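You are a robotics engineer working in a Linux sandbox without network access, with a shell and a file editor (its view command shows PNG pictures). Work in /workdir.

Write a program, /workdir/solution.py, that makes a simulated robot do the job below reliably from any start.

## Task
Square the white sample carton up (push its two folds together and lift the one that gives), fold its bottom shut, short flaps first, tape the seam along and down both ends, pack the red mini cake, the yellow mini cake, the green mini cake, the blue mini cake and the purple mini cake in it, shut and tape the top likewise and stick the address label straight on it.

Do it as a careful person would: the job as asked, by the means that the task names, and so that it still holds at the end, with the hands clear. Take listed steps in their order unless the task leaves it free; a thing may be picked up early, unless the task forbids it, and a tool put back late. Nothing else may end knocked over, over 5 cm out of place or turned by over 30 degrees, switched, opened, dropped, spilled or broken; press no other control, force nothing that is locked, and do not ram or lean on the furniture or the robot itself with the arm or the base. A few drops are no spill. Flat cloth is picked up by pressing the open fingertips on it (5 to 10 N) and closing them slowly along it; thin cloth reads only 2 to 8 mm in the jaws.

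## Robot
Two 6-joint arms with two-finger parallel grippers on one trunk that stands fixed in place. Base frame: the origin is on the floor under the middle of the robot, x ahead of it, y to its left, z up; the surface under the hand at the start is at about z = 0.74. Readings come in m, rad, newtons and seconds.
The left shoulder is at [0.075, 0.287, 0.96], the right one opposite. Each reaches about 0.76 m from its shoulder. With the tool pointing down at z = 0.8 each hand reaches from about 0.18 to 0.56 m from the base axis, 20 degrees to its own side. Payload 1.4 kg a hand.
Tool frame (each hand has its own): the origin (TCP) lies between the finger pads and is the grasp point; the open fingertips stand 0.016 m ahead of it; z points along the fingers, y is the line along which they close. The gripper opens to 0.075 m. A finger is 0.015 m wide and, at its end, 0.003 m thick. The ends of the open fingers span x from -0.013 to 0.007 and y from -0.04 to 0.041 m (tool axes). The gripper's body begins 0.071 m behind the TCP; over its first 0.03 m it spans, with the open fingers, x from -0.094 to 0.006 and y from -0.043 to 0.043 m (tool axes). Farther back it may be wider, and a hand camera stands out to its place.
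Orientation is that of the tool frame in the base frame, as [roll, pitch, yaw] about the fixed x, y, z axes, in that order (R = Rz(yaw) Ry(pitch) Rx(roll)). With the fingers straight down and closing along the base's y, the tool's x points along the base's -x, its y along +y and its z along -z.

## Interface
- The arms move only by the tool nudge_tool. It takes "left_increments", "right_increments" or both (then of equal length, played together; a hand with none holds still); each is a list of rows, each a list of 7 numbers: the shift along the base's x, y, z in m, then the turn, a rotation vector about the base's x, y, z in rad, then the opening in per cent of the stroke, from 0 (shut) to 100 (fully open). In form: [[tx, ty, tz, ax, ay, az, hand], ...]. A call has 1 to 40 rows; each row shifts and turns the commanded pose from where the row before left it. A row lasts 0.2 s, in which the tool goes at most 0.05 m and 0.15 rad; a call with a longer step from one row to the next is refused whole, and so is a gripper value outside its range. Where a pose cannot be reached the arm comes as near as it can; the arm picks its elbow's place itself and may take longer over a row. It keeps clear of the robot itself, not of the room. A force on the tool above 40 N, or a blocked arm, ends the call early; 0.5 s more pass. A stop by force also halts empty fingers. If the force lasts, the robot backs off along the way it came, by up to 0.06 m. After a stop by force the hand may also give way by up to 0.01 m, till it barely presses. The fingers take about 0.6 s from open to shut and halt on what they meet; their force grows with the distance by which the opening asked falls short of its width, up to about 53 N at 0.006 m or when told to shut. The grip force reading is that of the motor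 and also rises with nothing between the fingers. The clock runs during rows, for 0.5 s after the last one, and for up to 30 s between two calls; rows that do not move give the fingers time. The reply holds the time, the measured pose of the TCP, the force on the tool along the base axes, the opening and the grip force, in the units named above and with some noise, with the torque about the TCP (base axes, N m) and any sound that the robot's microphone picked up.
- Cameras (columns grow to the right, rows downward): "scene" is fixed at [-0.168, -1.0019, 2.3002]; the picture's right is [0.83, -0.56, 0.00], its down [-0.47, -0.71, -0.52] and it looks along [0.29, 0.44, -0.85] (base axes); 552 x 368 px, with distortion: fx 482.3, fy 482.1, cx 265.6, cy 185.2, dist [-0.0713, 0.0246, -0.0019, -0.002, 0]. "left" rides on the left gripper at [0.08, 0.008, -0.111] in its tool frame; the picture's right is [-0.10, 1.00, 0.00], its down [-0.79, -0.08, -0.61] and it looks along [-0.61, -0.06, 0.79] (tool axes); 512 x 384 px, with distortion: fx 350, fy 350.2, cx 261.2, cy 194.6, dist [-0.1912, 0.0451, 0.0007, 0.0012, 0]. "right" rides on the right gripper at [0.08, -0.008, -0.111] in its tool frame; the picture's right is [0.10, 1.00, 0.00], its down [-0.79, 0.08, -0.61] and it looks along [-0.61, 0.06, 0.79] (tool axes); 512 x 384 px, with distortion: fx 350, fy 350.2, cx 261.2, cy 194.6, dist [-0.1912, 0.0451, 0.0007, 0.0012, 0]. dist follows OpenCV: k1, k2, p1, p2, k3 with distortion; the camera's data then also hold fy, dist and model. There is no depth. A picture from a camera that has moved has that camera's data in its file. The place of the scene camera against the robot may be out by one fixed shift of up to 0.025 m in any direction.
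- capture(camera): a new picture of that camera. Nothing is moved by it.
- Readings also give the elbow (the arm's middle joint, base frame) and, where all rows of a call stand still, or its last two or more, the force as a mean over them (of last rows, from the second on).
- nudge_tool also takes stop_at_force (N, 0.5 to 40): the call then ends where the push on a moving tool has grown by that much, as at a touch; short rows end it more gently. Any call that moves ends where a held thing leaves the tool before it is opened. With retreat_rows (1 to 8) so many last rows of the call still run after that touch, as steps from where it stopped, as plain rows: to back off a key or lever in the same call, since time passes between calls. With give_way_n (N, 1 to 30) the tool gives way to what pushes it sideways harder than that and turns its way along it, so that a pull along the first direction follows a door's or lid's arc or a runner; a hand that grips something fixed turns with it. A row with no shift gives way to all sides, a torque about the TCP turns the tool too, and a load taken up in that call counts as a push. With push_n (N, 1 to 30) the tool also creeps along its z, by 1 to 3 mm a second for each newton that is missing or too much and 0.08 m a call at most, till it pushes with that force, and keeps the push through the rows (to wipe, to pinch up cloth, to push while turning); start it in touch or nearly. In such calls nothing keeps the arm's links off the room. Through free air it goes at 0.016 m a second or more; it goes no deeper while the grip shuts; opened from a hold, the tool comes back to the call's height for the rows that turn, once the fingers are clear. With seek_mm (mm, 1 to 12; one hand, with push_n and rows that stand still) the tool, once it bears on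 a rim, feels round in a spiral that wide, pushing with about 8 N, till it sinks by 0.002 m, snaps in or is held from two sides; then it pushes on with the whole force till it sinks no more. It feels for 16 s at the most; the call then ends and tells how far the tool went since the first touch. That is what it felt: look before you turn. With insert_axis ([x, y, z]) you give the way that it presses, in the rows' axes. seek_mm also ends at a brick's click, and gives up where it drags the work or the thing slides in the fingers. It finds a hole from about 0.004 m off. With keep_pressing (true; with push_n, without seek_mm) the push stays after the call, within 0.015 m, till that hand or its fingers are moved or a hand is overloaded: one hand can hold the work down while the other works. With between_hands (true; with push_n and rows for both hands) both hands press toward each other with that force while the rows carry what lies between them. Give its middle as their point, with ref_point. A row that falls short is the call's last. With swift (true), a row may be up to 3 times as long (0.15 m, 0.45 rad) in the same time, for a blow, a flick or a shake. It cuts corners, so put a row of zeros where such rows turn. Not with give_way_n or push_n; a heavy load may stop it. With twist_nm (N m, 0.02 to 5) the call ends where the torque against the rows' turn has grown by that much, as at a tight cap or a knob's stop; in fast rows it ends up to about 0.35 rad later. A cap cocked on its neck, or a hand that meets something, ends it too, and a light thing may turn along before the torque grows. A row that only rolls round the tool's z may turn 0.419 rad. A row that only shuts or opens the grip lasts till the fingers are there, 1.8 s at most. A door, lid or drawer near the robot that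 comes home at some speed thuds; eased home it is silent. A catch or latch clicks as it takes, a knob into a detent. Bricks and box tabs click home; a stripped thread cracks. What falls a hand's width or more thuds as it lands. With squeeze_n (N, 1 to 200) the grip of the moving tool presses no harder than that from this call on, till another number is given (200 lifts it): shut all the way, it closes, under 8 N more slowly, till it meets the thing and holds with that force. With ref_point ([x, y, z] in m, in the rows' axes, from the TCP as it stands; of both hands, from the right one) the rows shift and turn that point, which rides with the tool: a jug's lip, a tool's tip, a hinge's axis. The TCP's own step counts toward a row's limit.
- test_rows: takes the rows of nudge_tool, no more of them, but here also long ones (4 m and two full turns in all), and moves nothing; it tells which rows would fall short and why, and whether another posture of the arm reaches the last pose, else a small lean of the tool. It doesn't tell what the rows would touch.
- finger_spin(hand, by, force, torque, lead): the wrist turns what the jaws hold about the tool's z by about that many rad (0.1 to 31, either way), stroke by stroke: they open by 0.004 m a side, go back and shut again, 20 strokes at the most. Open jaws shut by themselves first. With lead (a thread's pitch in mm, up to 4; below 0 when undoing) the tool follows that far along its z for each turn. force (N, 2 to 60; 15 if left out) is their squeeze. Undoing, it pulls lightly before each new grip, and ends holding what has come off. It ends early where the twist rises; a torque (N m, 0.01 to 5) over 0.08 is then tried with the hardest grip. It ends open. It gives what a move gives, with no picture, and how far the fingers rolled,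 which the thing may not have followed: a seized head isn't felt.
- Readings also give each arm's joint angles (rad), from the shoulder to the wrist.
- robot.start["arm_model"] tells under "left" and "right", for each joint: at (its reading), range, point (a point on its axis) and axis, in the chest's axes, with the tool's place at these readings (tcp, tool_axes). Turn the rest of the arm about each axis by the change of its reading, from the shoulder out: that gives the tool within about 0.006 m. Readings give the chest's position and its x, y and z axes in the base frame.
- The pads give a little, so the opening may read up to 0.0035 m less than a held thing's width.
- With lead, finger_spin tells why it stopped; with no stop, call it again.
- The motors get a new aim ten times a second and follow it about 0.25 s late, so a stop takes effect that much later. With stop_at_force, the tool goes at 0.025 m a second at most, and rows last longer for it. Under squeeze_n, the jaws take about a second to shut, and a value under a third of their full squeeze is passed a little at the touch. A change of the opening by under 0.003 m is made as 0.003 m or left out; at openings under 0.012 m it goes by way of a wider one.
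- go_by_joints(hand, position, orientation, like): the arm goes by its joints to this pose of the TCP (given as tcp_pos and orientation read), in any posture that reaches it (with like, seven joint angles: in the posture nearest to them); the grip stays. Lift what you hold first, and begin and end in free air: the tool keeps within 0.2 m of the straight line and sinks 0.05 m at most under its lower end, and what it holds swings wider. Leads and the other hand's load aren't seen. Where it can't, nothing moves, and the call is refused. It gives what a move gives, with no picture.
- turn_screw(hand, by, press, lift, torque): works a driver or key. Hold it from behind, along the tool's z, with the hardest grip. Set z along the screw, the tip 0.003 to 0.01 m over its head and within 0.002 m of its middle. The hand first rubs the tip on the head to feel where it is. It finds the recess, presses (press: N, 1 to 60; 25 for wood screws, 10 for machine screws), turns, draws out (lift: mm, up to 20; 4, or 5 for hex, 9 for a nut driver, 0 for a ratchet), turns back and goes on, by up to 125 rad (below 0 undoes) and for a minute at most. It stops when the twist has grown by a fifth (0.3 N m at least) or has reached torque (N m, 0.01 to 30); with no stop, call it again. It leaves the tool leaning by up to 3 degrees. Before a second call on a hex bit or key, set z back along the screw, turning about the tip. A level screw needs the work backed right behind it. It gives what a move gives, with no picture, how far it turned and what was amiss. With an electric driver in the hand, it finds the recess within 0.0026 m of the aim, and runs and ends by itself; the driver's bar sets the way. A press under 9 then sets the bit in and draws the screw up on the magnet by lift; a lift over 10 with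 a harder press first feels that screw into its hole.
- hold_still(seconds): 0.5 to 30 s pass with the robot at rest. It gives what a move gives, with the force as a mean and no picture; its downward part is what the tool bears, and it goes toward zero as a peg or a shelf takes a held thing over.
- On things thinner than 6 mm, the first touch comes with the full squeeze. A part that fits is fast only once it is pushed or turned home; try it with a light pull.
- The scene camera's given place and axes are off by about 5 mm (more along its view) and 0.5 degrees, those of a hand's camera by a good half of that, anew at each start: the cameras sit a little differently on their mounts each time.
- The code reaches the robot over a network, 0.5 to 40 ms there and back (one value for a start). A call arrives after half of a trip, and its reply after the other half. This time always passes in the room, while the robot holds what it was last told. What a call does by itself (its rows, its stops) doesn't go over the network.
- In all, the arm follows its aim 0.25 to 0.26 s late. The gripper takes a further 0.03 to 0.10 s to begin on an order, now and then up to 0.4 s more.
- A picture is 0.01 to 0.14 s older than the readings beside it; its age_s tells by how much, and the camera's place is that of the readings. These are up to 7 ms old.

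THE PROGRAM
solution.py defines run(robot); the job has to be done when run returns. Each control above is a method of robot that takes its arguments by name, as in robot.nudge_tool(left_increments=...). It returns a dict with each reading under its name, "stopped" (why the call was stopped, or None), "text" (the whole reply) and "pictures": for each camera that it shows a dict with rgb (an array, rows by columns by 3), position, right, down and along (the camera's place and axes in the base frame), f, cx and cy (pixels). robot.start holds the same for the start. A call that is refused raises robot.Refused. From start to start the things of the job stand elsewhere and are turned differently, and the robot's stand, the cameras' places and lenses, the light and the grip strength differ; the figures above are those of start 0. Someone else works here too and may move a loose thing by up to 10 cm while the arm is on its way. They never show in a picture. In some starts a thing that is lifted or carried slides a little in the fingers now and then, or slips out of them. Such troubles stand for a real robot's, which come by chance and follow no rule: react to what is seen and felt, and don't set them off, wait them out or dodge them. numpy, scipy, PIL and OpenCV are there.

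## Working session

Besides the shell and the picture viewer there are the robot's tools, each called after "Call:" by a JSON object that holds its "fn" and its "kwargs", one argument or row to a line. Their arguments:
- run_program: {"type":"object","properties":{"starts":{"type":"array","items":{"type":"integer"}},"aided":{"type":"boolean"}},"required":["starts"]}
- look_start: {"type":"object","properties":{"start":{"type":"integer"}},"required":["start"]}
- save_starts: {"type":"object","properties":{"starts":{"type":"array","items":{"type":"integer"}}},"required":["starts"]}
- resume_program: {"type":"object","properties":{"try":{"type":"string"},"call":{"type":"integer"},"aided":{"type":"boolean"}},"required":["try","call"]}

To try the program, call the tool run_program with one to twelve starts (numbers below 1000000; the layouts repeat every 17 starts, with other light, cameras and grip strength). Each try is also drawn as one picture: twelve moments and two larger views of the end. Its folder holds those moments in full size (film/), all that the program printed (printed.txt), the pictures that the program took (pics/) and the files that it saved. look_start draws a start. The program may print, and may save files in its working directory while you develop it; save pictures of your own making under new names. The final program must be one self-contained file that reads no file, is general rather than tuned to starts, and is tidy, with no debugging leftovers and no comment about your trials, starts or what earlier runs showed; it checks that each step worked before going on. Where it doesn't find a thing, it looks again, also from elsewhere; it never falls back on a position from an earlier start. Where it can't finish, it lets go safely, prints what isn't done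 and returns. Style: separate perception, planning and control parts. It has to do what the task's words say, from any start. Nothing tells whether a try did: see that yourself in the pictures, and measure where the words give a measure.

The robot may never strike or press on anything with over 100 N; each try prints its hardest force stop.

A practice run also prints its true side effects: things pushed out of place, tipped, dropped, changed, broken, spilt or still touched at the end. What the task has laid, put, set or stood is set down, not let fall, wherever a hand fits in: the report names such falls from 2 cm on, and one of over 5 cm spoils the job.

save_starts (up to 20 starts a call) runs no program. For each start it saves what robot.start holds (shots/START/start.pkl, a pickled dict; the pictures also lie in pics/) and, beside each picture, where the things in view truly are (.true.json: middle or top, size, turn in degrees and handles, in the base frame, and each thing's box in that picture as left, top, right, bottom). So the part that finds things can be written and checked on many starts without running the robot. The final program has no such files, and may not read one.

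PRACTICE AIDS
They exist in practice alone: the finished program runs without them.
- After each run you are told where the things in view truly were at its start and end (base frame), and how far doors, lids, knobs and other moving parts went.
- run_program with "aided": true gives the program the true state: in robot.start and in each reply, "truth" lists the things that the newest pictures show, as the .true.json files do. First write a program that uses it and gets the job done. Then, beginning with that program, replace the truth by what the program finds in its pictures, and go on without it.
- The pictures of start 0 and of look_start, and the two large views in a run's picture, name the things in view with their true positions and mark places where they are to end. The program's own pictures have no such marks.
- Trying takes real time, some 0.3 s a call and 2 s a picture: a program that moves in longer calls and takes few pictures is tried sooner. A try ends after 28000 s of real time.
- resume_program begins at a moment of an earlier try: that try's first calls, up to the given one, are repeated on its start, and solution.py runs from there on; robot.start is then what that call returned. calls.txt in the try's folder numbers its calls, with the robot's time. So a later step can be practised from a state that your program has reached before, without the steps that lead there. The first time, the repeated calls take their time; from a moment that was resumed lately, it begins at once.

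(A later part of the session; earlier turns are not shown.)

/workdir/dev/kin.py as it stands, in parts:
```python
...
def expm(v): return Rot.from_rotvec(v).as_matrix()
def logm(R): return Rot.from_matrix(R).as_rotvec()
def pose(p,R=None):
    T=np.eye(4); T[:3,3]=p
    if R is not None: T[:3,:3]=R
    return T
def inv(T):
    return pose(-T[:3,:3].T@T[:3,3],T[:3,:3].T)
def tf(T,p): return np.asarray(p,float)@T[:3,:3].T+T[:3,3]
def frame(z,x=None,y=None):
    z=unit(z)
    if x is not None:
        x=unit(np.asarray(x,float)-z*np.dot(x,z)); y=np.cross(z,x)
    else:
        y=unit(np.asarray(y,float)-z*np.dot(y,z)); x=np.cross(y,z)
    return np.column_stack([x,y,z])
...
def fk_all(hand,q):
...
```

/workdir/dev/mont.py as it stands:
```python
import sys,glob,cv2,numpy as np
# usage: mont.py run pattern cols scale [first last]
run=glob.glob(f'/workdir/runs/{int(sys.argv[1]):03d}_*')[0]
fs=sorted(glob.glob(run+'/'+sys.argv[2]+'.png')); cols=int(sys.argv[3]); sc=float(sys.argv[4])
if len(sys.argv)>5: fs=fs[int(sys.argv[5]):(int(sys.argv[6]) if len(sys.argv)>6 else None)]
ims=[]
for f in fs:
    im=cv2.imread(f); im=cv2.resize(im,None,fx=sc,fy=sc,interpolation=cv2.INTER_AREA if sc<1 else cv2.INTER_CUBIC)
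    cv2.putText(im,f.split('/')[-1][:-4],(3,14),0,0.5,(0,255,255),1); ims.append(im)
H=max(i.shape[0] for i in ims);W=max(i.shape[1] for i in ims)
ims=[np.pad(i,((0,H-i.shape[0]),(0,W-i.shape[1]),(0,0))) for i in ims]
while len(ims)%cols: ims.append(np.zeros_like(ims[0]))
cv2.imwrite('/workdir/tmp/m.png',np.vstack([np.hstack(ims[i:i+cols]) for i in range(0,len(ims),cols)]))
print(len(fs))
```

Call:
{"fn": "run_program", "kwargs": {
  "starts": [3,4],
  "aided": true
}}

```text
start 3: the program ran to its end; ended at 114 s after 159 calls; force stops 0; side effects: none; picture: runs/005_start3/film.png
truly, at the start (base frame, m): white sample carton middle [0.372, -0.214, 0.742], turned -88.0 degrees; mini cake middle [0.294, 0.19, 0.76], turned 18.0 degrees; white sample carton inside top [0.327, -0.216, 0.828], turned -88.0 degrees; mini cake middle [0.327, 0.031, 0.76], turned -106.0 degrees; mini cake middle [0.42, -0.016, 0.76], turned -171.0 degrees; mini cake middle [0.541, -0.087, 0.76], turned 9.0 degrees; mini cake middle [0.376, 0.221, 0.76], turned -108.0 degrees; address label middle [0.537, 0.071, 0.815], turned -88.0 degrees; white sample carton left bottom flap middle [0.28, -0.183, 0.749], turned to 0.0 degrees (shut 90.0, open 0.0); white sample carton left wall middle [0.37, -0.179, 0.749], turned to 2.0 degrees (shut 90.0, open 0.0); white sample carton front bottom flap middle [0.278, -0.218, 0.742], turned to 0.0 degrees (shut 90.0, open 0.0); white sample carton left top flap middle [0.46, -0.175, 0.749], turned to 0.0 degrees (shut 90.0, open 0.0); white sample carton front top flap middle [0.465, -0.21, 0.742], turned to 0.0 degrees (shut 90.0, open 0.0); white sample carton back bottom flap middle [0.285, -0.388, 0.752], turned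 to 0.0 degrees (shut 90.0, open 0.0); white sample carton back wall middle [0.379, -0.384, 0.752], turned to 178.0 degrees (shut 90.0, open 0.0); white sample carton right bottom flap middle [0.29, -0.423, 0.745], turned to -0.0 degrees (shut 90.0, open 0.0)
truly, at the end (base frame, m): white sample carton middle [0.372, -0.214, 0.742], turned -88.0 degrees; mini cake middle [0.294, 0.19, 0.76], turned 18.0 degrees; white sample carton inside top [0.327, -0.216, 0.828], turned -88.0 degrees; mini cake middle [0.327, 0.031, 0.76], turned -106.0 degrees; mini cake middle [0.42, -0.016, 0.76], turned -171.0 degrees; mini cake middle [0.541, -0.087, 0.76], turned 9.0 degrees; mini cake middle [0.376, 0.221, 0.76], turned -108.0 degrees; address label middle [0.537, 0.071, 0.815], turned -88.0 degrees; white sample carton right bottom flap middle [0.29, -0.423, 0.745], turned to -0.0 degrees (shut 90.0, open 0.0); white sample carton back bottom flap middle [0.285, -0.388, 0.752], turned to 0.0 degrees (shut 90.0, open 0.0); white sample carton right wall middle [0.38, -0.419, 0.745], turned to 2.0 degrees (shut 90.0, open 0.0); white sample carton back wall middle [0.379, -0.384, 0.752], turned to 178.0 degrees (shut 90.0, open 0.0); red tape gun middle [0.459, -0.624, 0.769], turned 12.0 degrees; white sample carton right top flap middle [0.47, -0.415, 0.745], turned to -0.0 degrees (shut 90.0, open 0.0); white sample carton back top flap middle [0.473, -0.38, 0.752], turned to 0.0 degrees (shut 90.0, open 0.0); white sample carton front bottom flap middle [0.278, -0.218, 0.742], turned to 0.0 degrees (shut 90.0, open 0.0)
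truly, parts that move: white sample carton left bottom flap turns from 90 (shut) to 0 (open) degrees: 0 at the start, 0 to 0 on the way, 0 at the end; white sample carton left wall turns from 90 (shut) to 0 (open) degrees: 2 at the start, 2 to 2 on the way, 2 at the end; white sample carton front bottom flap turns from 90 (shut) to 0 (open) degrees: 0 at the start, 0 to 0 on the way, 0 at the end; white sample carton left top flap turns from 90 (shut) to 0 (open) degrees: 0 at the start, 0 to 0 on the way, 0 at the end; white sample carton front top flap turns from 90 (shut) to 0 (open) degrees: 0 at the start, 0 to 0 on the way, 0 at the end; white sample carton back bottom flap turns from 90 (shut) to 0 (open) degrees: 0 at the start, 0 to 0 on the way, 0 at the end; white sample carton back wall turns from 90 (shut) to 0 (open) degrees: 178 at the start, 178 to 178 on the way, 178 at the end; white sample carton right bottom flap turns from 90 (shut) to 0 (open) degrees: -0 at the start, -0 to -0 on the way, -0 at the end

start 4: the program ran to its end; ended at 108 s after 159 calls; force stops 0; side effects: none; picture: runs/005_start4/film.png
truly, at the start (base frame, m): white sample carton middle [0.49, -0.233, 0.742], turned -90.0 degrees; mini cake middle [0.442, 0.24, 0.76], turned 81.0 degrees; white sample carton inside top [0.446, -0.233, 0.828], turned -90.0 degrees; mini cake middle [0.579, 0.186, 0.76], turned -65.0 degrees; mini cake middle [0.355, -0.013, 0.76], turned 168.0 degrees; mini cake middle [0.531, -0.04, 0.76], turned 149.0 degrees; mini cake middle [0.351, 0.26, 0.76], turned -73.0 degrees; address label middle [0.611, 0.07, 0.815], turned -92.0 degrees; white sample carton left bottom flap middle [0.4, -0.198, 0.749],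 turned to 0.0 degrees (shut 90.0, open 0.0); white sample carton front bottom flap middle [0.396, -0.233, 0.742], turned to 0.0 degrees (shut 90.0, open 0.0); white sample carton left wall middle [0.49, -0.198, 0.749], turned to 2.0 degrees (shut 90.0, open 0.0); white sample carton back bottom flap middle [0.396, -0.403, 0.752], turned to 0.0 degrees (shut 90.0, open 0.0); white sample carton left top flap middle [0.58, -0.198, 0.749], turned to 0.0 degrees (shut 90.0, open 0.0); white sample carton front top flap middle [0.584, -0.233, 0.742], turned to 0.0 degrees (shut 90.0, open 0.0); white sample carton back wall middle [0.49, -0.403, 0.752], turned to 178.0 degrees (shut 90.0, open 0.0); white sample carton right bottom flap middle [0.4, -0.438, 0.745], turned to -0.0 degrees (shut 90.0, open 0.0)
truly, at the end (base frame, m): white sample carton middle [0.49, -0.233, 0.742], turned -90.0 degrees; white sample carton inside top [0.446, -0.233, 0.828], turned -90.0 degrees; mini cake middle [0.579, 0.186, 0.76], turned -65.0 degrees; mini cake middle [0.355, -0.013, 0.76], turned 168.0 degrees; mini cake middle [0.531, -0.04, 0.76], turned 149.0 degrees; address label middle [0.611, 0.07, 0.815], turned -92.0 degrees; white sample carton right bottom flap middle [0.4, -0.438, 0.745], turned to -0.0 degrees (shut 90.0, open 0.0); white sample carton back bottom flap middle [0.396, -0.403, 0.752], turned to 0.0 degrees (shut 90.0, open 0.0); red tape gun middle [0.476, -0.616, 0.769], turned 8.0 degrees; white sample carton right wall middle [0.49, -0.438, 0.745], turned to 2.0 degrees (shut 90.0, open 0.0); white sample carton back wall middle [0.49, -0.403, 0.752], turned to 178.0 degrees (shut 90.0, open 0.0); white sample carton right top flap middle [0.58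, -0.438, 0.745], turned to -0.0 degrees (shut 90.0, open 0.0); white sample carton front bottom flap middle [0.396, -0.233, 0.742], turned to 0.0 degrees (shut 90.0, open 0.0); white sample carton back top flap middle [0.584, -0.403, 0.752], turned to 0.0 degrees (shut 90.0, open 0.0); white sample carton left bottom flap middle [0.4, -0.198, 0.749], turned to 0.0 degrees (shut 90.0, open 0.0)
truly, parts that move: white sample carton left bottom flap turns from 90 (shut) to 0 (open) degrees: 0 at the start, 0 to 0 on the way, 0 at the end; white sample carton front bottom flap turns from 90 (shut) to 0 (open) degrees: 0 at the start, 0 to 0 on the way, 0 at the end; white sample carton left wall turns from 90 (shut) to 0 (open) degrees: 2 at the start, 2 to 2 on the way, 2 at the end; white sample carton back bottom flap turns from 90 (shut) to 0 (open) degrees: 0 at the start, 0 to 0 on the way, 0 at the end; white sample carton left top flap turns from 90 (shut) to 0 (open) degrees: 0 at the start, 0 to 0 on the way, 0 at the end; white sample carton front top flap turns from 90 (shut) to 0 (open) degrees: 0 at the start, 0 to 0 on the way, 0 at the end; white sample carton back wall turns from 90 (shut) to 0 (open) degrees: 178 at the start, 178 to 178 on the way, 178 at the end; white sample carton right bottom flap turns from 90 (shut) to 0 (open) degrees: -0 at the start, -0 to -0 on the way, -0 at the end
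```

```bash
cd /workdir; cd dev; cat > rec.py <<'EOF'
import pickle, numpy as np, os
class Rec:
    """dev wrapper: records all calls"""
    def __init__(s,robot):
        s.r=robot; s.start=robot.start; s.Refused=robot.Refused; s.n=0
        s.f=open('rec.pkl','wb'); s.dump('start',{},robot.start)
    def dump(s,name,kw,r):
        pickle.dump((s.n,name,kw,r),s.f); s.f.flush()
    def __getattr__(s,name):
        def f(**kw):
            s.n+=1
            r=getattr(s.r,name)(**kw); s.dump(name,kw,r); return r
        return f
def rundir(run):
    import glob
    run=str(run); a,_,b=run.partition('_')
    return sorted(glob.glob(f'/workdir/runs/{int(a):03d}_'+(f'start{b}' if b else '*')))[0]
def load(run):
    out=[]
    with open(rundir(run)+'/rec.pkl','rb') as f:
        while True:
            try: out.append(pickle.load(f))
            except (EOFError,pickle.UnpicklingError): break
    return out
EOF
sed -i "s|^run=glob.*|from rec import rundir; run=rundir(sys.argv[1])|" mont.py
cat > cam0.py <<'EOF'
from kin import *
import cv2
class Cam:
    def __init__(s,p,T=None):
        s.rgb=p['rgb']; s.K=np.array([[p['f'],0,p['cx']],[0,p['fy'],p['cy']],[0,0,1]]); s.dist=np.array(p['dist'],float)
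        s.T=pose(p['position'],frame(p['along'],x=p['right'])) if T is None else T
    def proj(s,P,T=None):
        c=tf(inv(s.T if T is None else T),P); z=np.maximum(c[...,2],1e-6); x=c[...,0]/z; y=c[...,1]/z; r2=x*x+y*y
        k1,k2,p1,p2,_=s.dist; f=1+k1*r2+k2*r2*r2
        return np.stack([s.K[0,0]*(x*f+2*p1*x*y+p2*(r2+2*x*x))+s.K[0,2],s.K[1,1]*(y*f+p1*(r2+2*y*y)+2*p2*x*y)+s.K[1,2]],-1)
    def norm(s,uv):
        return cv2.undistortPointsIter(np.asarray(uv,float).reshape(-1,1,2),s.K,s.dist,None,None,(3,20,1e-6)).reshape(-1,2)
    def rays(s,uv):
        n=s.norm(uv); return np.c_[n,np.ones(len(n))]@s.T[:3,:3].T
    def plane(s,uv,z):
        d=s.rays(uv); return s.T[:3,3]+d*((z-s.T[2,3])/d[:,2])[:,None]
    def ortho(s,x0,x1,y0,y1,res,z,img=None):
        X,Y=np.meshgrid(np.arange(x1,x0,-res),np.arange(y1,y0,-res),indexing='ij')
        uv=s.proj(np.stack([X,Y,X*0+z],-1)).astype(np.float32)
        return cv2.remap(s.rgb if img is None else img,uv[...,0],uv[...,1],cv2.INTER_LINEAR)
def shots(R):
    out=[];st=None
    for n,name,kw,r in R:
        if 'time' in r: st=r
        if name=='capture' and kw['camera']!='scene':
            h=kw['camera']; c=Cam(r['pictures'][h]); c.hand=h; c.st=st; c.n=n; c.truth=r.get('truth')
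            c.q=np.delete(st[h+'_joint angles'],2); c.tcp=pose(st[h+'_tcp_pos'],Rot.from_euler('xyz',st[h+'_orientation']).as_matrix())
            out.append(c)
    return out
EOF
python3 -c "
from cam0 import *
from rec import load
S=shots(load('5_3'))
ims=[c.ortho(.15,.75,-.6,.2,.002,.745)[:,:,::-1] for c in S[:8]+S[26:30]]
cv2.imwrite('../tmp/m.png',np.vstack([np.hstack(ims[i:i+4]) for i in (0,4,8)]))
"
```

```text
(no output)
```

View /workdir/tmp/m.png

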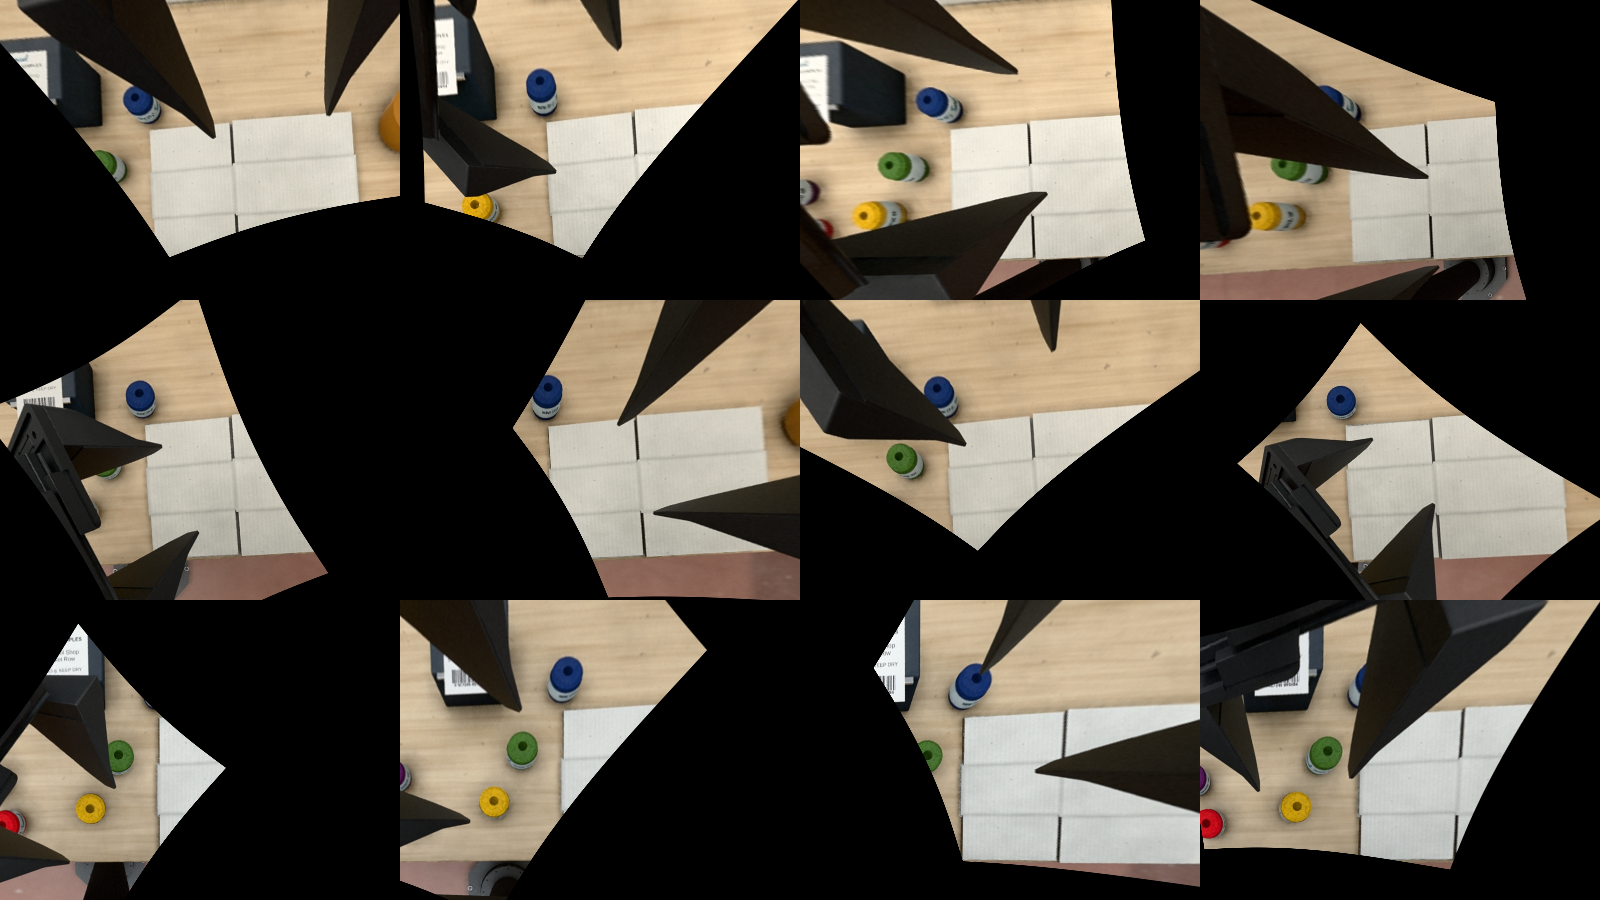

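```bash
cd /workdir/dev; cat > sfm.py <<'EOF'
from cam0 import *
from rec import load
import sys,pickle
from scipy.optimize import least_squares
from scipy.sparse import lil_matrix
np.set_printoptions(precision=1,suppress=True,linewidth=170)
def gripmask(S,h):
    g=np.percentile(np.array([c.rgb.max(2) for c in S if c.hand==h]),85,axis=0)
    m=(g<85).astype(np.uint8); return cv2.dilate(m,np.ones((13,13),np.uint8))==0
def feats(c,mask):
    x0,x1,y0,y1,res=.15,.85,-.75,.4,.001
    g=cv2.cvtColor(c.rgb,cv2.COLOR_RGB2GRAY).astype(np.float32)
    m=mask.astype(np.float32); m[:4]=0;m[-4:]=0;m[:,:4]=0;m[:,-4:]=0
    o=c.ortho(x0,x1,y0,y1,res,.745,np.log(g+10)); om=c.ortho(x0,x1,y0,y1,res,.745,m)>0.99
    X,Y=np.meshgrid(np.arange(x1,x0,-res),np.arange(y1,y0,-res),indexing='ij')
    cc=tf(inv(c.T),np.stack([X,Y,X*0+.745],-1)); om&=(cc[...,2]>0.05)&(np.hypot(cc[...,0],cc[...,1])<1.2*cc[...,2])&(cc[...,2]<0.65)
    w=om.astype(np.float32); bl=lambda a,s:cv2.GaussianBlur(a*w,(0,0),s)/(cv2.GaussianBlur(w,(0,0),s)+1e-6)
    d=(bl(o,1.0)-bl(o,8))*w
    im=np.clip(128+110*np.tanh(d/0.08),0,255).astype(np.uint8)
    sift=cv2.SIFT_create(contrastThreshold=0.02,edgeThreshold=8)
    k=sift.detect(im,cv2.erode(om.astype(np.uint8),np.ones((9,9),np.uint8)))
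    k=[cv2.KeyPoint(x,y,7,0) for x,y in {(round(a.pt[0],2),round(a.pt[1],2)) for a in k if a.size<12}]
    k,de=sift.compute(im,k); p=np.array([a.pt for a in k])
    c.P=np.c_[x1-p[:,1]*res,y1-p[:,0]*res,np.full(len(p),.745)]; c.uv=c.proj(c.P); c.de=de; c.im=im
def match(a,b):
    D=(a.de**2).sum(1)[:,None]+(b.de**2).sum(1)[None]-2*a.de@b.de.T
    D[np.linalg.norm(a.P[:,None,:2]-b.P[None,:,:2],axis=2)>0.07]=1e9
    j=D.argmin(1); i=np.arange(len(j)); s=np.sort(D,1)
    ok=(D.argmin(0)[j]==i)&(s[:,0]<0.64*s[:,1])&(s[:,0]<1e8); i,j=i[ok],j[ok]
    if len(i)<10: return None
    H,inl=cv2.findHomography(a.P[i,:2]*1000,b.P[j,:2]*1000,cv2.RANSAC,2.5)
    if H is None or inl.sum()<10: return None
    inl=inl.ravel()>0; return i[inl],j[inl]
if __name__=='__main__':
    S=shots(load(sys.argv[1])); M={h:gripmask(S,h) for h in SIDE}
    for c in S: feats(c,M[c.hand])
    print([len(c.P) for c in S])
    pairs=[]
    for a in range(len(S)):
        for b in range(a):
            m=match(S[a],S[b])
            if m is not None: pairs.append((a,b,m))
    print(len(pairs),sum(len(m[0]) for _,_,m in pairs))
    print([sum(len(m[0]) for a,b,m in pairs if k in (a,b)) for k in range(len(S))])
    cv2.imwrite('../tmp/m.png',np.hstack([S[0].im,S[5].im])[:,300:2200])
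    for c in S: c.im=None
    pickle.dump((S,pairs),open(f'../tmp/sfm_{sys.argv[1]}.pkl','wb'))
EOF
time python3 sfm.py 5_3; python3 sfm.py 5_4
```

```text
[2899, 2061, 2241, 1939, 1906, 2415, 2527, 2122, 1199, 2416, 1523, 2259, 1875, 2148, 2217, 2083, 2234, 2171, 2425, 1480, 1759, 2026, 1971, 2176, 1519, 2124, 1059, 2066, 1912, 1754, 1595, 1795, 1817, 1324, 2196, 2180, 1879, 1861, 1930, 1989, 2141, 1255, 1730, 1554, 2143, 1923, 1480, 1129, 1896, 1758, 1868, 1811]
1179 64896
[3717, 3134, 2358, 2283, 3852, 3619, 3812, 3246, 1184, 2752, 3033, 3204, 2817, 2955, 2603, 2961, 2991, 2602, 2990, 2022, 2253, 2040, 3323, 3553, 1925, 3804, 1642, 2052, 2416, 2376, 1427, 1211, 2754, 833, 2760, 2579, 2096, 2117, 2868, 2999, 2347, 807, 2109, 1235, 3197, 2958, 1436, 1736, 2652, 2509, 2354, 1289]
[1176, 1650, 976, 1707, 1688, 1566, 1871, 2257, 1943, 1692, 2009, 1448, 821, 1393, 1590, 1544, 1410, 2085, 1469, 1594, 1467, 1753, 1987, 1606, 2348, 1469, 1939, 1949, 1779, 2132, 2157, 2238, 1953, 2011, 1974, 1895, 1920, 1758, 2020, 2314, 2213, 2055, 1495, 2364, 2060, 1913, 2147, 2012, 2023, 2187, 1700, 2565]
1253 114301
[3810, 5709, 2169, 4206, 6821, 5760, 6601, 8514, 8597, 5747, 7974, 4709, 2552, 5443, 6396, 6799, 3962, 6143, 3714, 5599, 5894, 7911, 8226, 7474, 8777, 4994, 3133, 2036, 2440, 1942, 3698, 2462, 1078, 4552, 4359, 3591, 3172, 1317, 3179, 4302, 3192, 3886, 1840, 2829, 2128, 2584, 2023, 1960, 2582, 4373, 2895, 2548]
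real	3m17.064s
user	5m2.935s
sys	0m27.385s
```

View /workdir/tmp/m.png

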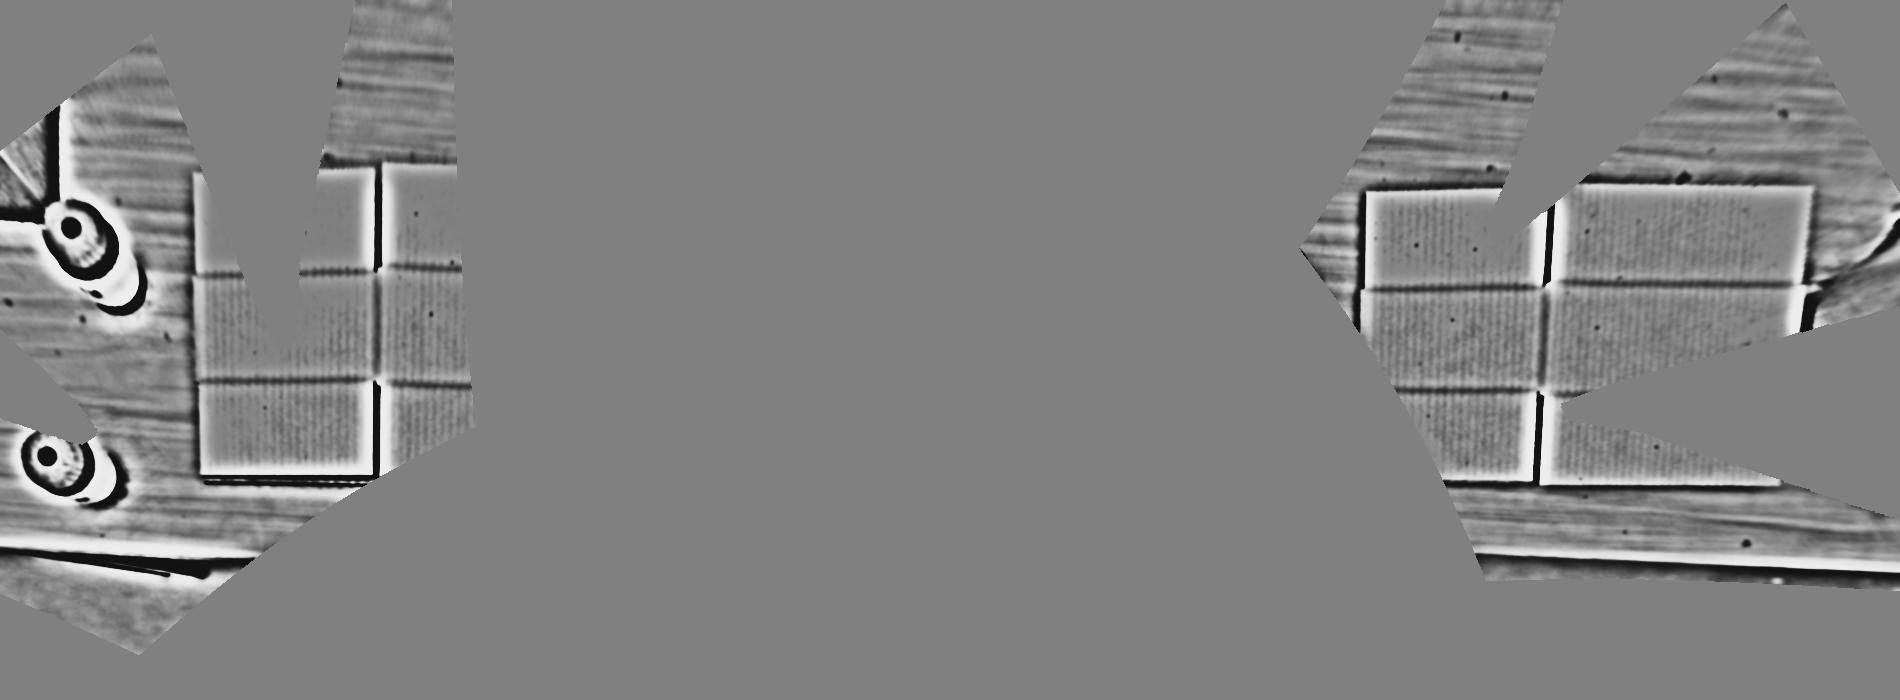

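```bash
cd /workdir/dev; cat > ba.py <<'EOF'
from cam0 import *
import sys,pickle
from scipy.sparse import coo_matrix
from scipy.sparse.csgraph import connected_components
np.set_printoptions(precision=1,suppress=True,linewidth=170)
def tracks(S,pairs,minlen=4):
    off=np.cumsum([0]+[len(c.P) for c in S])
    I=np.concatenate([off[a]+m[0] for a,b,m in pairs]);J=np.concatenate([off[b]+m[1] for a,b,m in pairs])
    n,l=connected_components(coo_matrix((np.ones(len(I)),(I,J)),shape=(off[-1],)*2),directed=False)
    ci=np.repeat(np.arange(len(S)),np.diff(off)); cnt=np.bincount(l)
    uq=np.bincount(np.unique(l*100+ci)//100,minlength=n)
    ok=(cnt[l]>=minlen)&(uq[l]>=0.9*cnt[l])
    _,pi=np.unique(l[ok],return_inverse=True)
    xy=np.concatenate([c.norm(c.uv) for c in S])[ok]; P0=np.concatenate([c.P for c in S])[ok]
    P=np.stack([np.bincount(pi,P0[:,k])/np.bincount(pi) for k in range(3)],1)
    return ci[ok],pi,xy,P
def skew(v):
    z=v[...,0]*0; return np.stack([np.stack([z,-v[...,2],v[...,1]],-1),np.stack([v[...,2],z,-v[...,0]],-1),np.stack([-v[...,1],v[...,0],z],-1)],-2)
def ba(S,ci,pi,xy,P):
    T=np.array([c.T for c in S]);T0=T.copy();nc=len(S);npt=len(P)
    for it in range(25):
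        R=T[ci,:3,:3]; d=P[pi]-T[ci,:3,3]; c=np.einsum('nji,nj->ni',R,d)
        r=(c[:,:2]/c[:,2:]-xy)*350
        Jc=np.zeros((len(c),2,3));Jc[:,0,0]=Jc[:,1,1]=350/c[:,2];Jc[:,:,2]=-350*c[:,:2]/c[:,2:]**2
        Jp=Jc@R.transpose(0,2,1); Jk=np.concatenate([-Jp,Jp@skew(d)],2)
        e=np.linalg.norm(r,axis=1); s=max(0.6,20*0.6**it); w=1/(1+(e/s)**2)/0.4**2
        U=np.zeros((nc,6,6));np.add.at(U,ci,w[:,None,None]*Jk.transpose(0,2,1)@Jk)
        V=np.zeros((npt,3,3));np.add.at(V,pi,w[:,None,None]*Jp.transpose(0,2,1)@Jp)
        gk=np.zeros((nc,6));np.add.at(gk,ci,w[:,None]*np.einsum('nij,ni->nj',Jk,r))
        gp=np.zeros((npt,3));np.add.at(gp,pi,w[:,None]*np.einsum('nij,ni->nj',Jp,r))
        W=np.zeros((nc,6,npt,3));np.add.at(W,(ci,slice(None),pi),w[:,None,None]*Jk.transpose(0,2,1)@Jp)
        V+=np.eye(3)*1e2
        if it<4: V[:,2,2]+=1/.003**2; gp[:,2]+=(P[:,2]-.745)/.003**2
        pw=1/np.array([.01]*3+[.1]*3)**2
        for k in range(nc):
            U[k]+=np.diag(pw); gk[k]+=pw*np.r_[T[k,:3,3]-T0[k,:3,3],logm(T[k,:3,:3]@T0[k,:3,:3].T)]
        Vi=np.linalg.inv(V); W=W.reshape(nc*6,npt,3); Y=np.einsum('anj,njk->ank',W,Vi)
        import scipy.linalg as sl
        A=sl.block_diag(*U)-Y.reshape(nc*6,-1)@W.reshape(nc*6,-1).T
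        dk=-np.linalg.solve(A,gk.ravel()-Y.reshape(nc*6,-1)@gp.ravel())
        dp=-np.einsum('njk,nk->nj',Vi,gp+np.einsum('anj,a->nj',W,dk)); P=P+dp
        for k,x in enumerate(dk.reshape(nc,6)): T[k,:3,3]+=x[:3];T[k,:3,:3]=expm(x[3:])@T[k,:3,:3]
    print('median px',np.median(e),len(e),npt)
    return T,P,np.sqrt(np.diag(np.linalg.inv(A))).reshape(nc,6)
if __name__=='__main__':
    S,pairs=pickle.load(open(f'../tmp/sfm_{sys.argv[1]}.pkl','rb'))
    ci,pi,xy,P=tracks(S,pairs); T,P,sd=ba(S,ci,pi,xy,P)
    # level the table
    ok=np.ones(len(P),bool);A=np.c_[P[:,:2]-P[:,:2].mean(0),np.ones(len(P))]
    best=None;rng=np.random.default_rng(0)
    for k in range(2000):
        i=rng.choice(len(P),3,replace=False);co=np.linalg.lstsq(A[i],P[i,2],rcond=None)[0];n=(abs(A@co-P[:,2])<.0008).sum()
        if best is None or n>best[0]: best=(n,co)
    ok=abs(A@best[1]-P[:,2])<.001;co=np.linalg.lstsq(A[ok],P[ok,2],rcond=None)[0];print('plane',co*1000,ok.sum())
    m=np.r_[P[:,:2].mean(0),co[2]];G=pose([m[0],m[1],.74],expm([-co[1],co[0],0]))@pose(-m)
    T=G@T;P=tf(G,P)
    print(np.histogram(P[:,2],np.arange(.735,.76,.001))[0])
    for c,t in zip(S,T): c.true=t; c.de=None
    pickle.dump((S,P),open(f'../tmp/ba_{sys.argv[1]}.pkl','wb'))
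    for c in S[:9]+S[26:35]:
        X=inv(c.T)@c.tcp; t=c.true@X; E=inv(c.tcp)@t
        print(c.hand,np.degrees(c.q).round(),'world',(t[:3,3]-c.tcp[:3,3])*1000,np.degrees(logm(t[:3,:3]@c.tcp[:3,:3].T)),'tool',E[:3,3]*1000,np.degrees(logm(E[:3,:3])))
EOF
time python3 ba.py 5_3;python3 ba.py 5_4
```

```text
median px 0.4793094234197175 17944 2131
plane [ 17.1 -30.7 761. ] 817
[ 72  97 109 147 401 421  63  26  11   7   7   2   2   3   2   2   1   1   0   4   1   4   4   2   0]
right [ -5.  10.  87.  81.  94. -13.] world [  4.7  -1.1 -21.8] [ 2.6 -1.1  0. ] tool [-4.1  0.1 22. ] [-2.4 -1.4  0.1]
right [ 49.  25.  95.  68. 128.   8.] world [ -1.6  -5.2 -18.4] [ 3.1 -0.7 -0. ] tool [ 3.6  9.5 16.3] [-1.8 -2.1  1.5]
right [ -18.   -6.  114.   50.   81. -106.] world [  5.3  -3.  -22.4] [ 2.9 -0.9  0.4] tool [ 4.   3.6 22.6] [ 0.9 -2.8  0.7]
right [ -15.   -8.  126.   58.   82. -108.] world [  5.7  -4.2 -19.9] [ 2.5 -1.1 -0.2] tool [ 6.7 -3.6 19.7] [ 1.3 -2.5  0.2]
right [ 54.  24.  96.  75. 126. -52.] world [ -1.4 -10.1 -17.2] [ 3.2 -0.7 -0.1] tool [-3.2  7.7 18.1] [ 1.2 -2.6  1.6]
right [ 29.   9. 109.  60. 104.  95.] world [  3.3  -1.8 -13.5] [ 2.5 -0.4  0.1] tool [ 0.2  1.6 13.9] [-1.4  2.1  0.3]
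right [ 31.  12.  98.  65. 115.  -1.] world [ -0.2  -4.6 -19. ] [ 3.  -0.6 -0. ] tool [ 4.1  4.4 18.5] [-2.2 -1.8  1.1]
right [ 46.  28.  96.  67. 131. -85.] world [ -0.7  -9.  -15.4] [ 3.2 -0.7 -0.1] tool [-5.9  4.5 16.2] [ 2.1 -1.9  1.7]
right [ 30.  15. 104.  75.  93. -75.] world [  2.   -5.7 -16.6] [ 2.7 -0.8 -0.2] tool [ 4.2 -4.3 16.7] [ 1.5 -2.4 -0.2]
left [31. 30. 88. 69. 63. 90.] world [  3.9   0.8 -16.3] [3.6 3.1 2.6] tool [-9.7 -4.9 12.8] [-2.8 -1.2 -4.5]
left [ 37.   2. 104.  54.  76.  98.] world [  5.9   1.2 -23.6] [3.6 3.5 2.6] tool [-10.6   2.6  21.7] [-4.  -2.2 -3.4]
left [ 46.  39.  64.  57.  89. -12.] world [  5.    5.4 -21.1] [4.1 2.9 2.8] tool [ 9.2  5.9 19.5] [-0.7  5.2 -2.5]
left [31. 31. 84. 67. 71. 32.] world [  4.2  -0.5 -13.5] [3.7 3.3 2.9] tool [-6.8  2.8 12.1] [-3.   2.2 -4.3]
left [ 31.   8. 109.  43.  73. 109.] world [  3.5   3.  -23.3] [3.1 3.7 2.6] tool [-12.2   2.6  20.2] [-3.2 -2.7 -3.5]
left [ 53.   9. 109.  35.  99.  -2.] world [  7.1   3.6 -20.3] [4.2 2.6 2.6] tool [ 8.   4.5 19.7] [-1.3  5.2 -1.4]
left [ 49.  44.  55.  66.  83. -41.] world [  2.3   4.1 -21.1] [4.5 2.7 2.6] tool [ 9.6  0.5 19.4] [ 2.   4.7 -2.9]
left [ 32.  15. 101.  59.  72. -80.] world [ -5.   -2.2 -14.5] [3.4 3.4 2.8] tool [ 0.7 -4.3 14.8] [ 3.4  1.9 -4. ]
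left [39. 40. 59. 63. 66. 32.] world [  6.9   2.5 -21.4] [4.2 3.4 2.7] tool [-5.4 13.7 17.1] [-3.7  2.3 -4.2]
median px 0.33375547163223374 24054 2304
plane [ 53.4 -32.9 774.8] 1182
[ 87 114 146 201 622 572  34  11   6   5   1   2   0   2   1   0   0   0   1   0   1   1   0   1   0]
right [ 14.  -5. 122.  47.  81. -14.] world [  9.3  -9.8 -27.2] [0.8 2.6 0.3] tool [  5.2 -15.3  25.7] [-2.   1.9  0.5]
right [ 36.  37.  76.  65. 129.  -8.] world [ 10.8 -21.2 -23.9] [-0.5  2.9 -0.2] tool [ 4.9 -2.6 33.2] [-1.6  2.  -1.4]
right [ 34.  -6. 125.  33. 113. -51.] world [ 13.1 -13.6 -30.9] [-0.6  2.6  0.7] tool [12.3  5.5 33.6] [-2.5  0.5 -1.1]
right [ -13.   16.  101.   60.   83. -106.] world [  7.    6.  -29.7] [ 3.1  1.8 -0. ] tool [-2.4 -4.5 30.6] [-1.6 -3.2  0.5]
right [ 40.  34.  80.  71. 128. -70.] world [ 10.8 -18.7 -27.5] [-0.3  2.4  0. ] tool [ 0.   1.8 34.9] [-1.9 -0.7 -1.4]
right [ 19.  29.  83.  64. 103.  85.] world [  0.5 -16.5 -25.4] [1.  3.4 0.1] tool [-9.1 -7.4 27.9] [ 2.6  2.3 -0.6]
right [ -4.   4. 106.  67.  80. -42.] world [  9.2  -2.7 -28.2] [ 2.3  2.2 -0. ] tool [ -0.8 -10.5  27.8] [-3.1  0.3  0.6]
right [ 32.   5. 103.  71. 117.  -2.] world [ 11.7 -17.  -27.2] [-0.1  2.7 -0.2] tool [ 0.2 -6.1 33.6] [-1.5  2.2 -0.8]
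right [ 17.   9.  91.  70.  97. -43.] world [  7.9 -10.7 -30. ] [0.9 2.7 0.2] tool [ 6.3 -5.8 31.7] [-2.8  0.5 -0.2]
left [33. 39. 71. 66. 72. 39.] world [  7.7  -3.1 -13.4] [2.9 5.1 3.2] tool [-9.2  0.1 12.8] [-2.8  3.6 -4.8]
left [ 47.  24.  93.  42.  94. -65.] world [  9.4   2.3 -24.9] [2.4 4.2 2.9] tool [ 7.6 -1.1 25.6] [ 4.5  1.8 -2.9]
left [ 43.  27.  84.  40.  94. -12.] world [  6.6  -0.2 -24.1] [2.2 4.7 2.1] tool [ 7.5  1.  23.8] [ 1.5  4.9 -2.3]
left [ 49.  27.  90.  43. 100. -25.] world [  9.6   2.7 -23.2] [2.7 3.9 2.9] tool [ 5.8  2.6 24.4] [ 2.3  4.6 -2.2]
left [20. 24. 97. 46. 56. 62.] world [  8.2 -10.1 -14. ] [1.1 6.4 2.4] tool [-6.5 -5.2 17.2] [-3.2  2.3 -5.7]
left [ 43.  17. 107.  19.  63.  90.] world [ 11.7   0.1 -29.3] [3.3 6.2 1.1] tool [-20.2  10.8  21.8] [-5.2  0.8 -4.8]
left [ 27.  39.  64.  73.  71. -86.] world [  1.8  -8.9 -15.7] [1.9 4.8 3.5] tool [-1.9  4.3 17.5] [ 3.8  0.1 -5. ]
left [ 55.  33.  85.  26. 111. -85.] world [ 12.2   0.8 -34.1] [2.4 3.9 1.2] tool [  0.2 -15.1  32.9] [ 4.7 -0.4 -0.5]
left [ 55.  25.  97.  18. 112. -77.] world [ 13.1  -1.1 -33.6] [2.2 3.9 0.9] tool [  1.1 -15.3  32.6] [ 4.6  0.1 -0.3]
real	0m2.727s
user	0m4.576s
sys	0m0.201s
```

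```bash
cd /workdir/dev; cat > fitk.py <<'EOF'
from cam0 import *
import sys,pickle
from scipy.optimize import least_squares
np.set_printoptions(precision=2,suppress=True,linewidth=170)
def grav(h,q):
    T,P,A=fk_all(h,q)
    coms=[(1,(P[1]+P[2])/2,1.3),(2,(P[2]+P[3])/2,0.9),(3,(P[3]+P[4])/2,0.4),(4,tf(T,[-.044,0,-.17]),0.35),(5,tf(T,[-.035,0,-.11]),0.65)]
    return np.array([sum(np.cross(c-P[j],[0,0,-9.81*m])@A[j] for k,c,m in coms if k>=j) for j in range(6)])
def build(opts):
    names={'off':6,'base':6,'mount':6,'flex':6,'play':6,'gain':6,'sin':6,'cos':6}
    return [(k,names[k]) for k in opts]
def model(c,p):
    dq=p.get('off',0)+p.get('flex',0)*c.g+p.get('play',0)*np.tanh(c.g/0.03)+p.get('gain',0)*(c.q-vec(0,.3,1.5,1,1.57,0))+p.get('sin',0)*np.sin(c.q)+p.get('cos',0)*np.cos(c.q)
    T=fk(c.hand,c.q+dq)@inv(fk(c.hand,c.q))@c.T
    if 'mount' in p: T=T@pose(p['mount'][:3],expm(p['mount'][3:]))
    if 'base' in p:
        b=vec(.06,.3*SIDE[c.hand],.92); T=pose(b+p['base'][:3],expm(p['base'][3:]))@pose(-b)@T
    return T
def fit(S,opts,show=False):
    L=build(opts); n=sum(k for _,k in L)
    def unpack(x):
        out={}
        for i,h in enumerate(SIDE):
            o=4+i*n; out[h]={}
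            for k,m in L: out[h][k]=x[o:o+m]; o+=m
        return out
    def res(x,raw=False):
        p=unpack(x); r=[]
        for c in S:
            t=c.true.copy(); m=vec(.4,-.1,.74); t[:3,3]=m+(t[:3,3]-m)*(1+x[3]); t=pose([x[0],x[1],0],rz(x[2]))@t
            T=model(c,p[c.hand]); r.append(np.r_[(T[:3,3]-t[:3,3])*1000,np.degrees(logm(T[:3,:3]@t[:3,:3].T))*5])
        if raw: return np.array(r)/[1,1,1,5,5,5]
        return np.r_[np.ravel(r),x[4:]/0.05*.5]
    s=least_squares(res,np.zeros(4+2*n),loss='soft_l1'); r=res(s.x,True)
    print(opts,'rms',np.sqrt((r**2).mean(0)),'glob',s.x[:4]*1000)
    if show:
        for h,p in unpack(s.x).items():
            for k,v in p.items(): print('  ',h,k,np.r_[v[:3]*1000,np.degrees(v[3:])] if k in('base','mount') else np.degrees(v))
    return r
if __name__=='__main__':
  for run in sys.argv[1:]:
    S,P=pickle.load(open(f'../tmp/ba_{run}.pkl','rb'))
    for c in S: c.g=grav(c.hand,c.q)
    fit(S,['off','mount'],1)
    fit(S,['off','mount','base'],1)
    fit(S,['off','mount','flex'],1)
    fit(S,['off','mount','flex','play','base','gain'],1)
EOF
time python3 fitk.py 5_3 5_4
```

```text
['off', 'mount'] rms [2.37 1.92 2.81 0.29 0.36 0.3 ] glob [ -5.44  17.36 -12.18   8.59]
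   left off [-1.21  1.25  0.53  2.99  1.1   0.82]
   left mount [ 0.23 -0.11  4.09 -0.01  0.01  0.3 ]
   right off [ 0.79 -0.51  4.09 -4.63 -2.07  2.35]
   right mount [ 0.21 -0.41 -3.18 -0.14 -0.09 -0.5 ]
['off', 'mount', 'base'] rms [0.64 0.63 0.49 0.12 0.17 0.15] glob [ -4.57  12.44 -15.23  19.25]
   left off [-0.27  0.41  0.35  3.27 -0.66  0.78]
   left mount [-1.09 -0.05  2.96 -0.02  0.51 -0.41]
   left base [ 6.64  2.96 -0.6   1.86 -0.7   0.27]
   right off [ 0.09  0.04  0.06 -0.67 -1.02  0.81]
   right mount [ 3.38 -2.12 -2.81 -0.07 -0.38  0.25]
   right base [ -6.64  -2.96 -14.62   1.49  -0.26   0.08]
['off', 'mount', 'flex'] rms [1.43 1.23 2.2  0.23 0.3  0.3 ] glob [-3.05 15.62  2.1  10.14]
   left off [-1.85  0.13 -4.81  2.86  1.    1.03]
   left mount [-0.   -0.28  4.16  0.1   0.    0.25]
   left flex [-0.    0.09  1.21  0.15  1.56  1.79]
   right off [ 0.97  1.07 -3.94 -3.77 -2.29  1.  ]
   right mount [ 2.65 -2.88 -0.26 -0.32 -0.35 -0.01]
   right flex [-0.   -0.11  1.4  -0.33 -2.58  4.  ]
['off', 'mount', 'flex', 'play', 'base', 'gain'] rms [0.51 0.58 0.37 0.06 0.07 0.11] glob [ -5.85  12.8  -15.66  17.14]
   left off [-0.23 -0.37  0.45  3.21 -0.63  0.62]
   left mount [-1.53  0.02  3.3   0.03  0.63 -0.6 ]
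   left flex [-0.    0.18 -0.05  0.14  0.75 -0.24]
   left play [ 0.   -0.37  0.45  0.12 -0.01 -0.11]
   left base [ 7.1   2.12 -2.3   1.42 -1.07  0.23]
   left gain [ 0.03 -1.16 -0.28 -0.37 -0.22 -0.04]
   right off [ 0.1  -0.3   0.19 -0.66 -0.94  0.52]
   right mount [ 4.04 -2.   -2.55 -0.06 -0.48  0.45]
   right flex [ 0.    0.13 -0.06  0.66  0.28 -0.13]
   right play [ 0.   -0.3   0.19  0.07  0.08 -0.04]
   right base [ -7.1   -2.12 -15.46   1.58  -0.57   0.1 ]
   right gain [-0.16 -0.54 -0.05  0.19 -0.07 -0.03]
['off', 'mount'] rms [1.96 1.7  2.3  0.34 0.26 0.29] glob [-17.61  11.3    3.82  21.7 ]
   left off [-0.9   0.83  1.42  2.97 -0.81  2.47]
   left mount [ 1.15 -2.58  1.04  0.03  0.17  0.28]
   right off [-0.23  0.01  3.59 -1.11 -1.91  0.16]
   right mount [-3.96 -4.03  4.61  0.13 -0.02 -0.52]
['off', 'mount', 'base'] rms [0.45 0.61 0.55 0.11 0.13 0.12] glob [-21.18   7.38   7.22  34.03]
   left off [-0.24  0.34 -0.07  4.56 -2.66  2.7 ]
   left mount [ 0.32 -1.84 -2.02  0.1   0.69 -0.53]
   left base [ 1.96  4.95 -6.6   1.8  -1.36  0.24]
   right off [-0.01  0.76  0.54  2.42 -1.49 -1.01]
   right mount [-0.68 -3.01  1.88  0.16 -0.65  0.36]
   right base [ -1.96  -4.95 -15.31   0.91  -1.14  -0.01]
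['off', 'mount', 'flex'] rms [1.65 1.56 1.87 0.22 0.24 0.3 ] glob [-16.11  10.22   9.48  22.52]
   left off [-1.16 -0.05 -5.56  3.3  -0.81  1.92]
   left mount [ 0.   -2.93  1.51  0.14  0.63 -0.19]
   left flex [ 0.    0.1   1.4  -0.43  0.88  2.36]
   right off [-0.24  0.96 -1.9  -0.72 -2.21 -0.39]
   right mount [-3.22 -4.67  5.47 -0.02 -0.23 -0.4 ]
   right flex [-0.   -0.06  0.98 -0.   -2.78 -0.22]
['off', 'mount', 'flex', 'play', 'base', 'gain'] rms [0.39 0.6  0.47 0.06 0.06 0.11] glob [-21.87   7.15  11.54  36.68]
   left off [-0.37  0.04  0.01  2.94 -2.61  2.29]
   left mount [-0.59 -2.38 -1.99  0.24  0.97 -0.85]
   left flex [-0.    0.09 -0.05  0.56  2.2  -0.59]
   left play [-0.    0.04  0.01  1.69  0.04  0.07]
   left base [ 0.44  4.93 -6.8   1.28 -1.79  0.37]
   left gain [ 0.07 -0.07  0.35  0.37  0.32 -0.  ]
   right off [ 0.1  -0.14  0.35  2.45 -1.47 -0.21]
   right mount [-2.6  -3.52  1.82  0.24 -0.11 -0.32]
   right flex [-0.    0.19 -0.04  0.46  1.21 -0.93]
   right play [ 0.   -0.14  0.35  0.11  0.04  0.01]
   right base [ -0.44  -4.93 -15.3    0.98  -1.58   0.1 ]
   right gain [ 0.07 -0.99  0.07 -0.01  0.03 -0.04]
real	1m0.152s
user	1m12.325s
sys	0m0.150s
```

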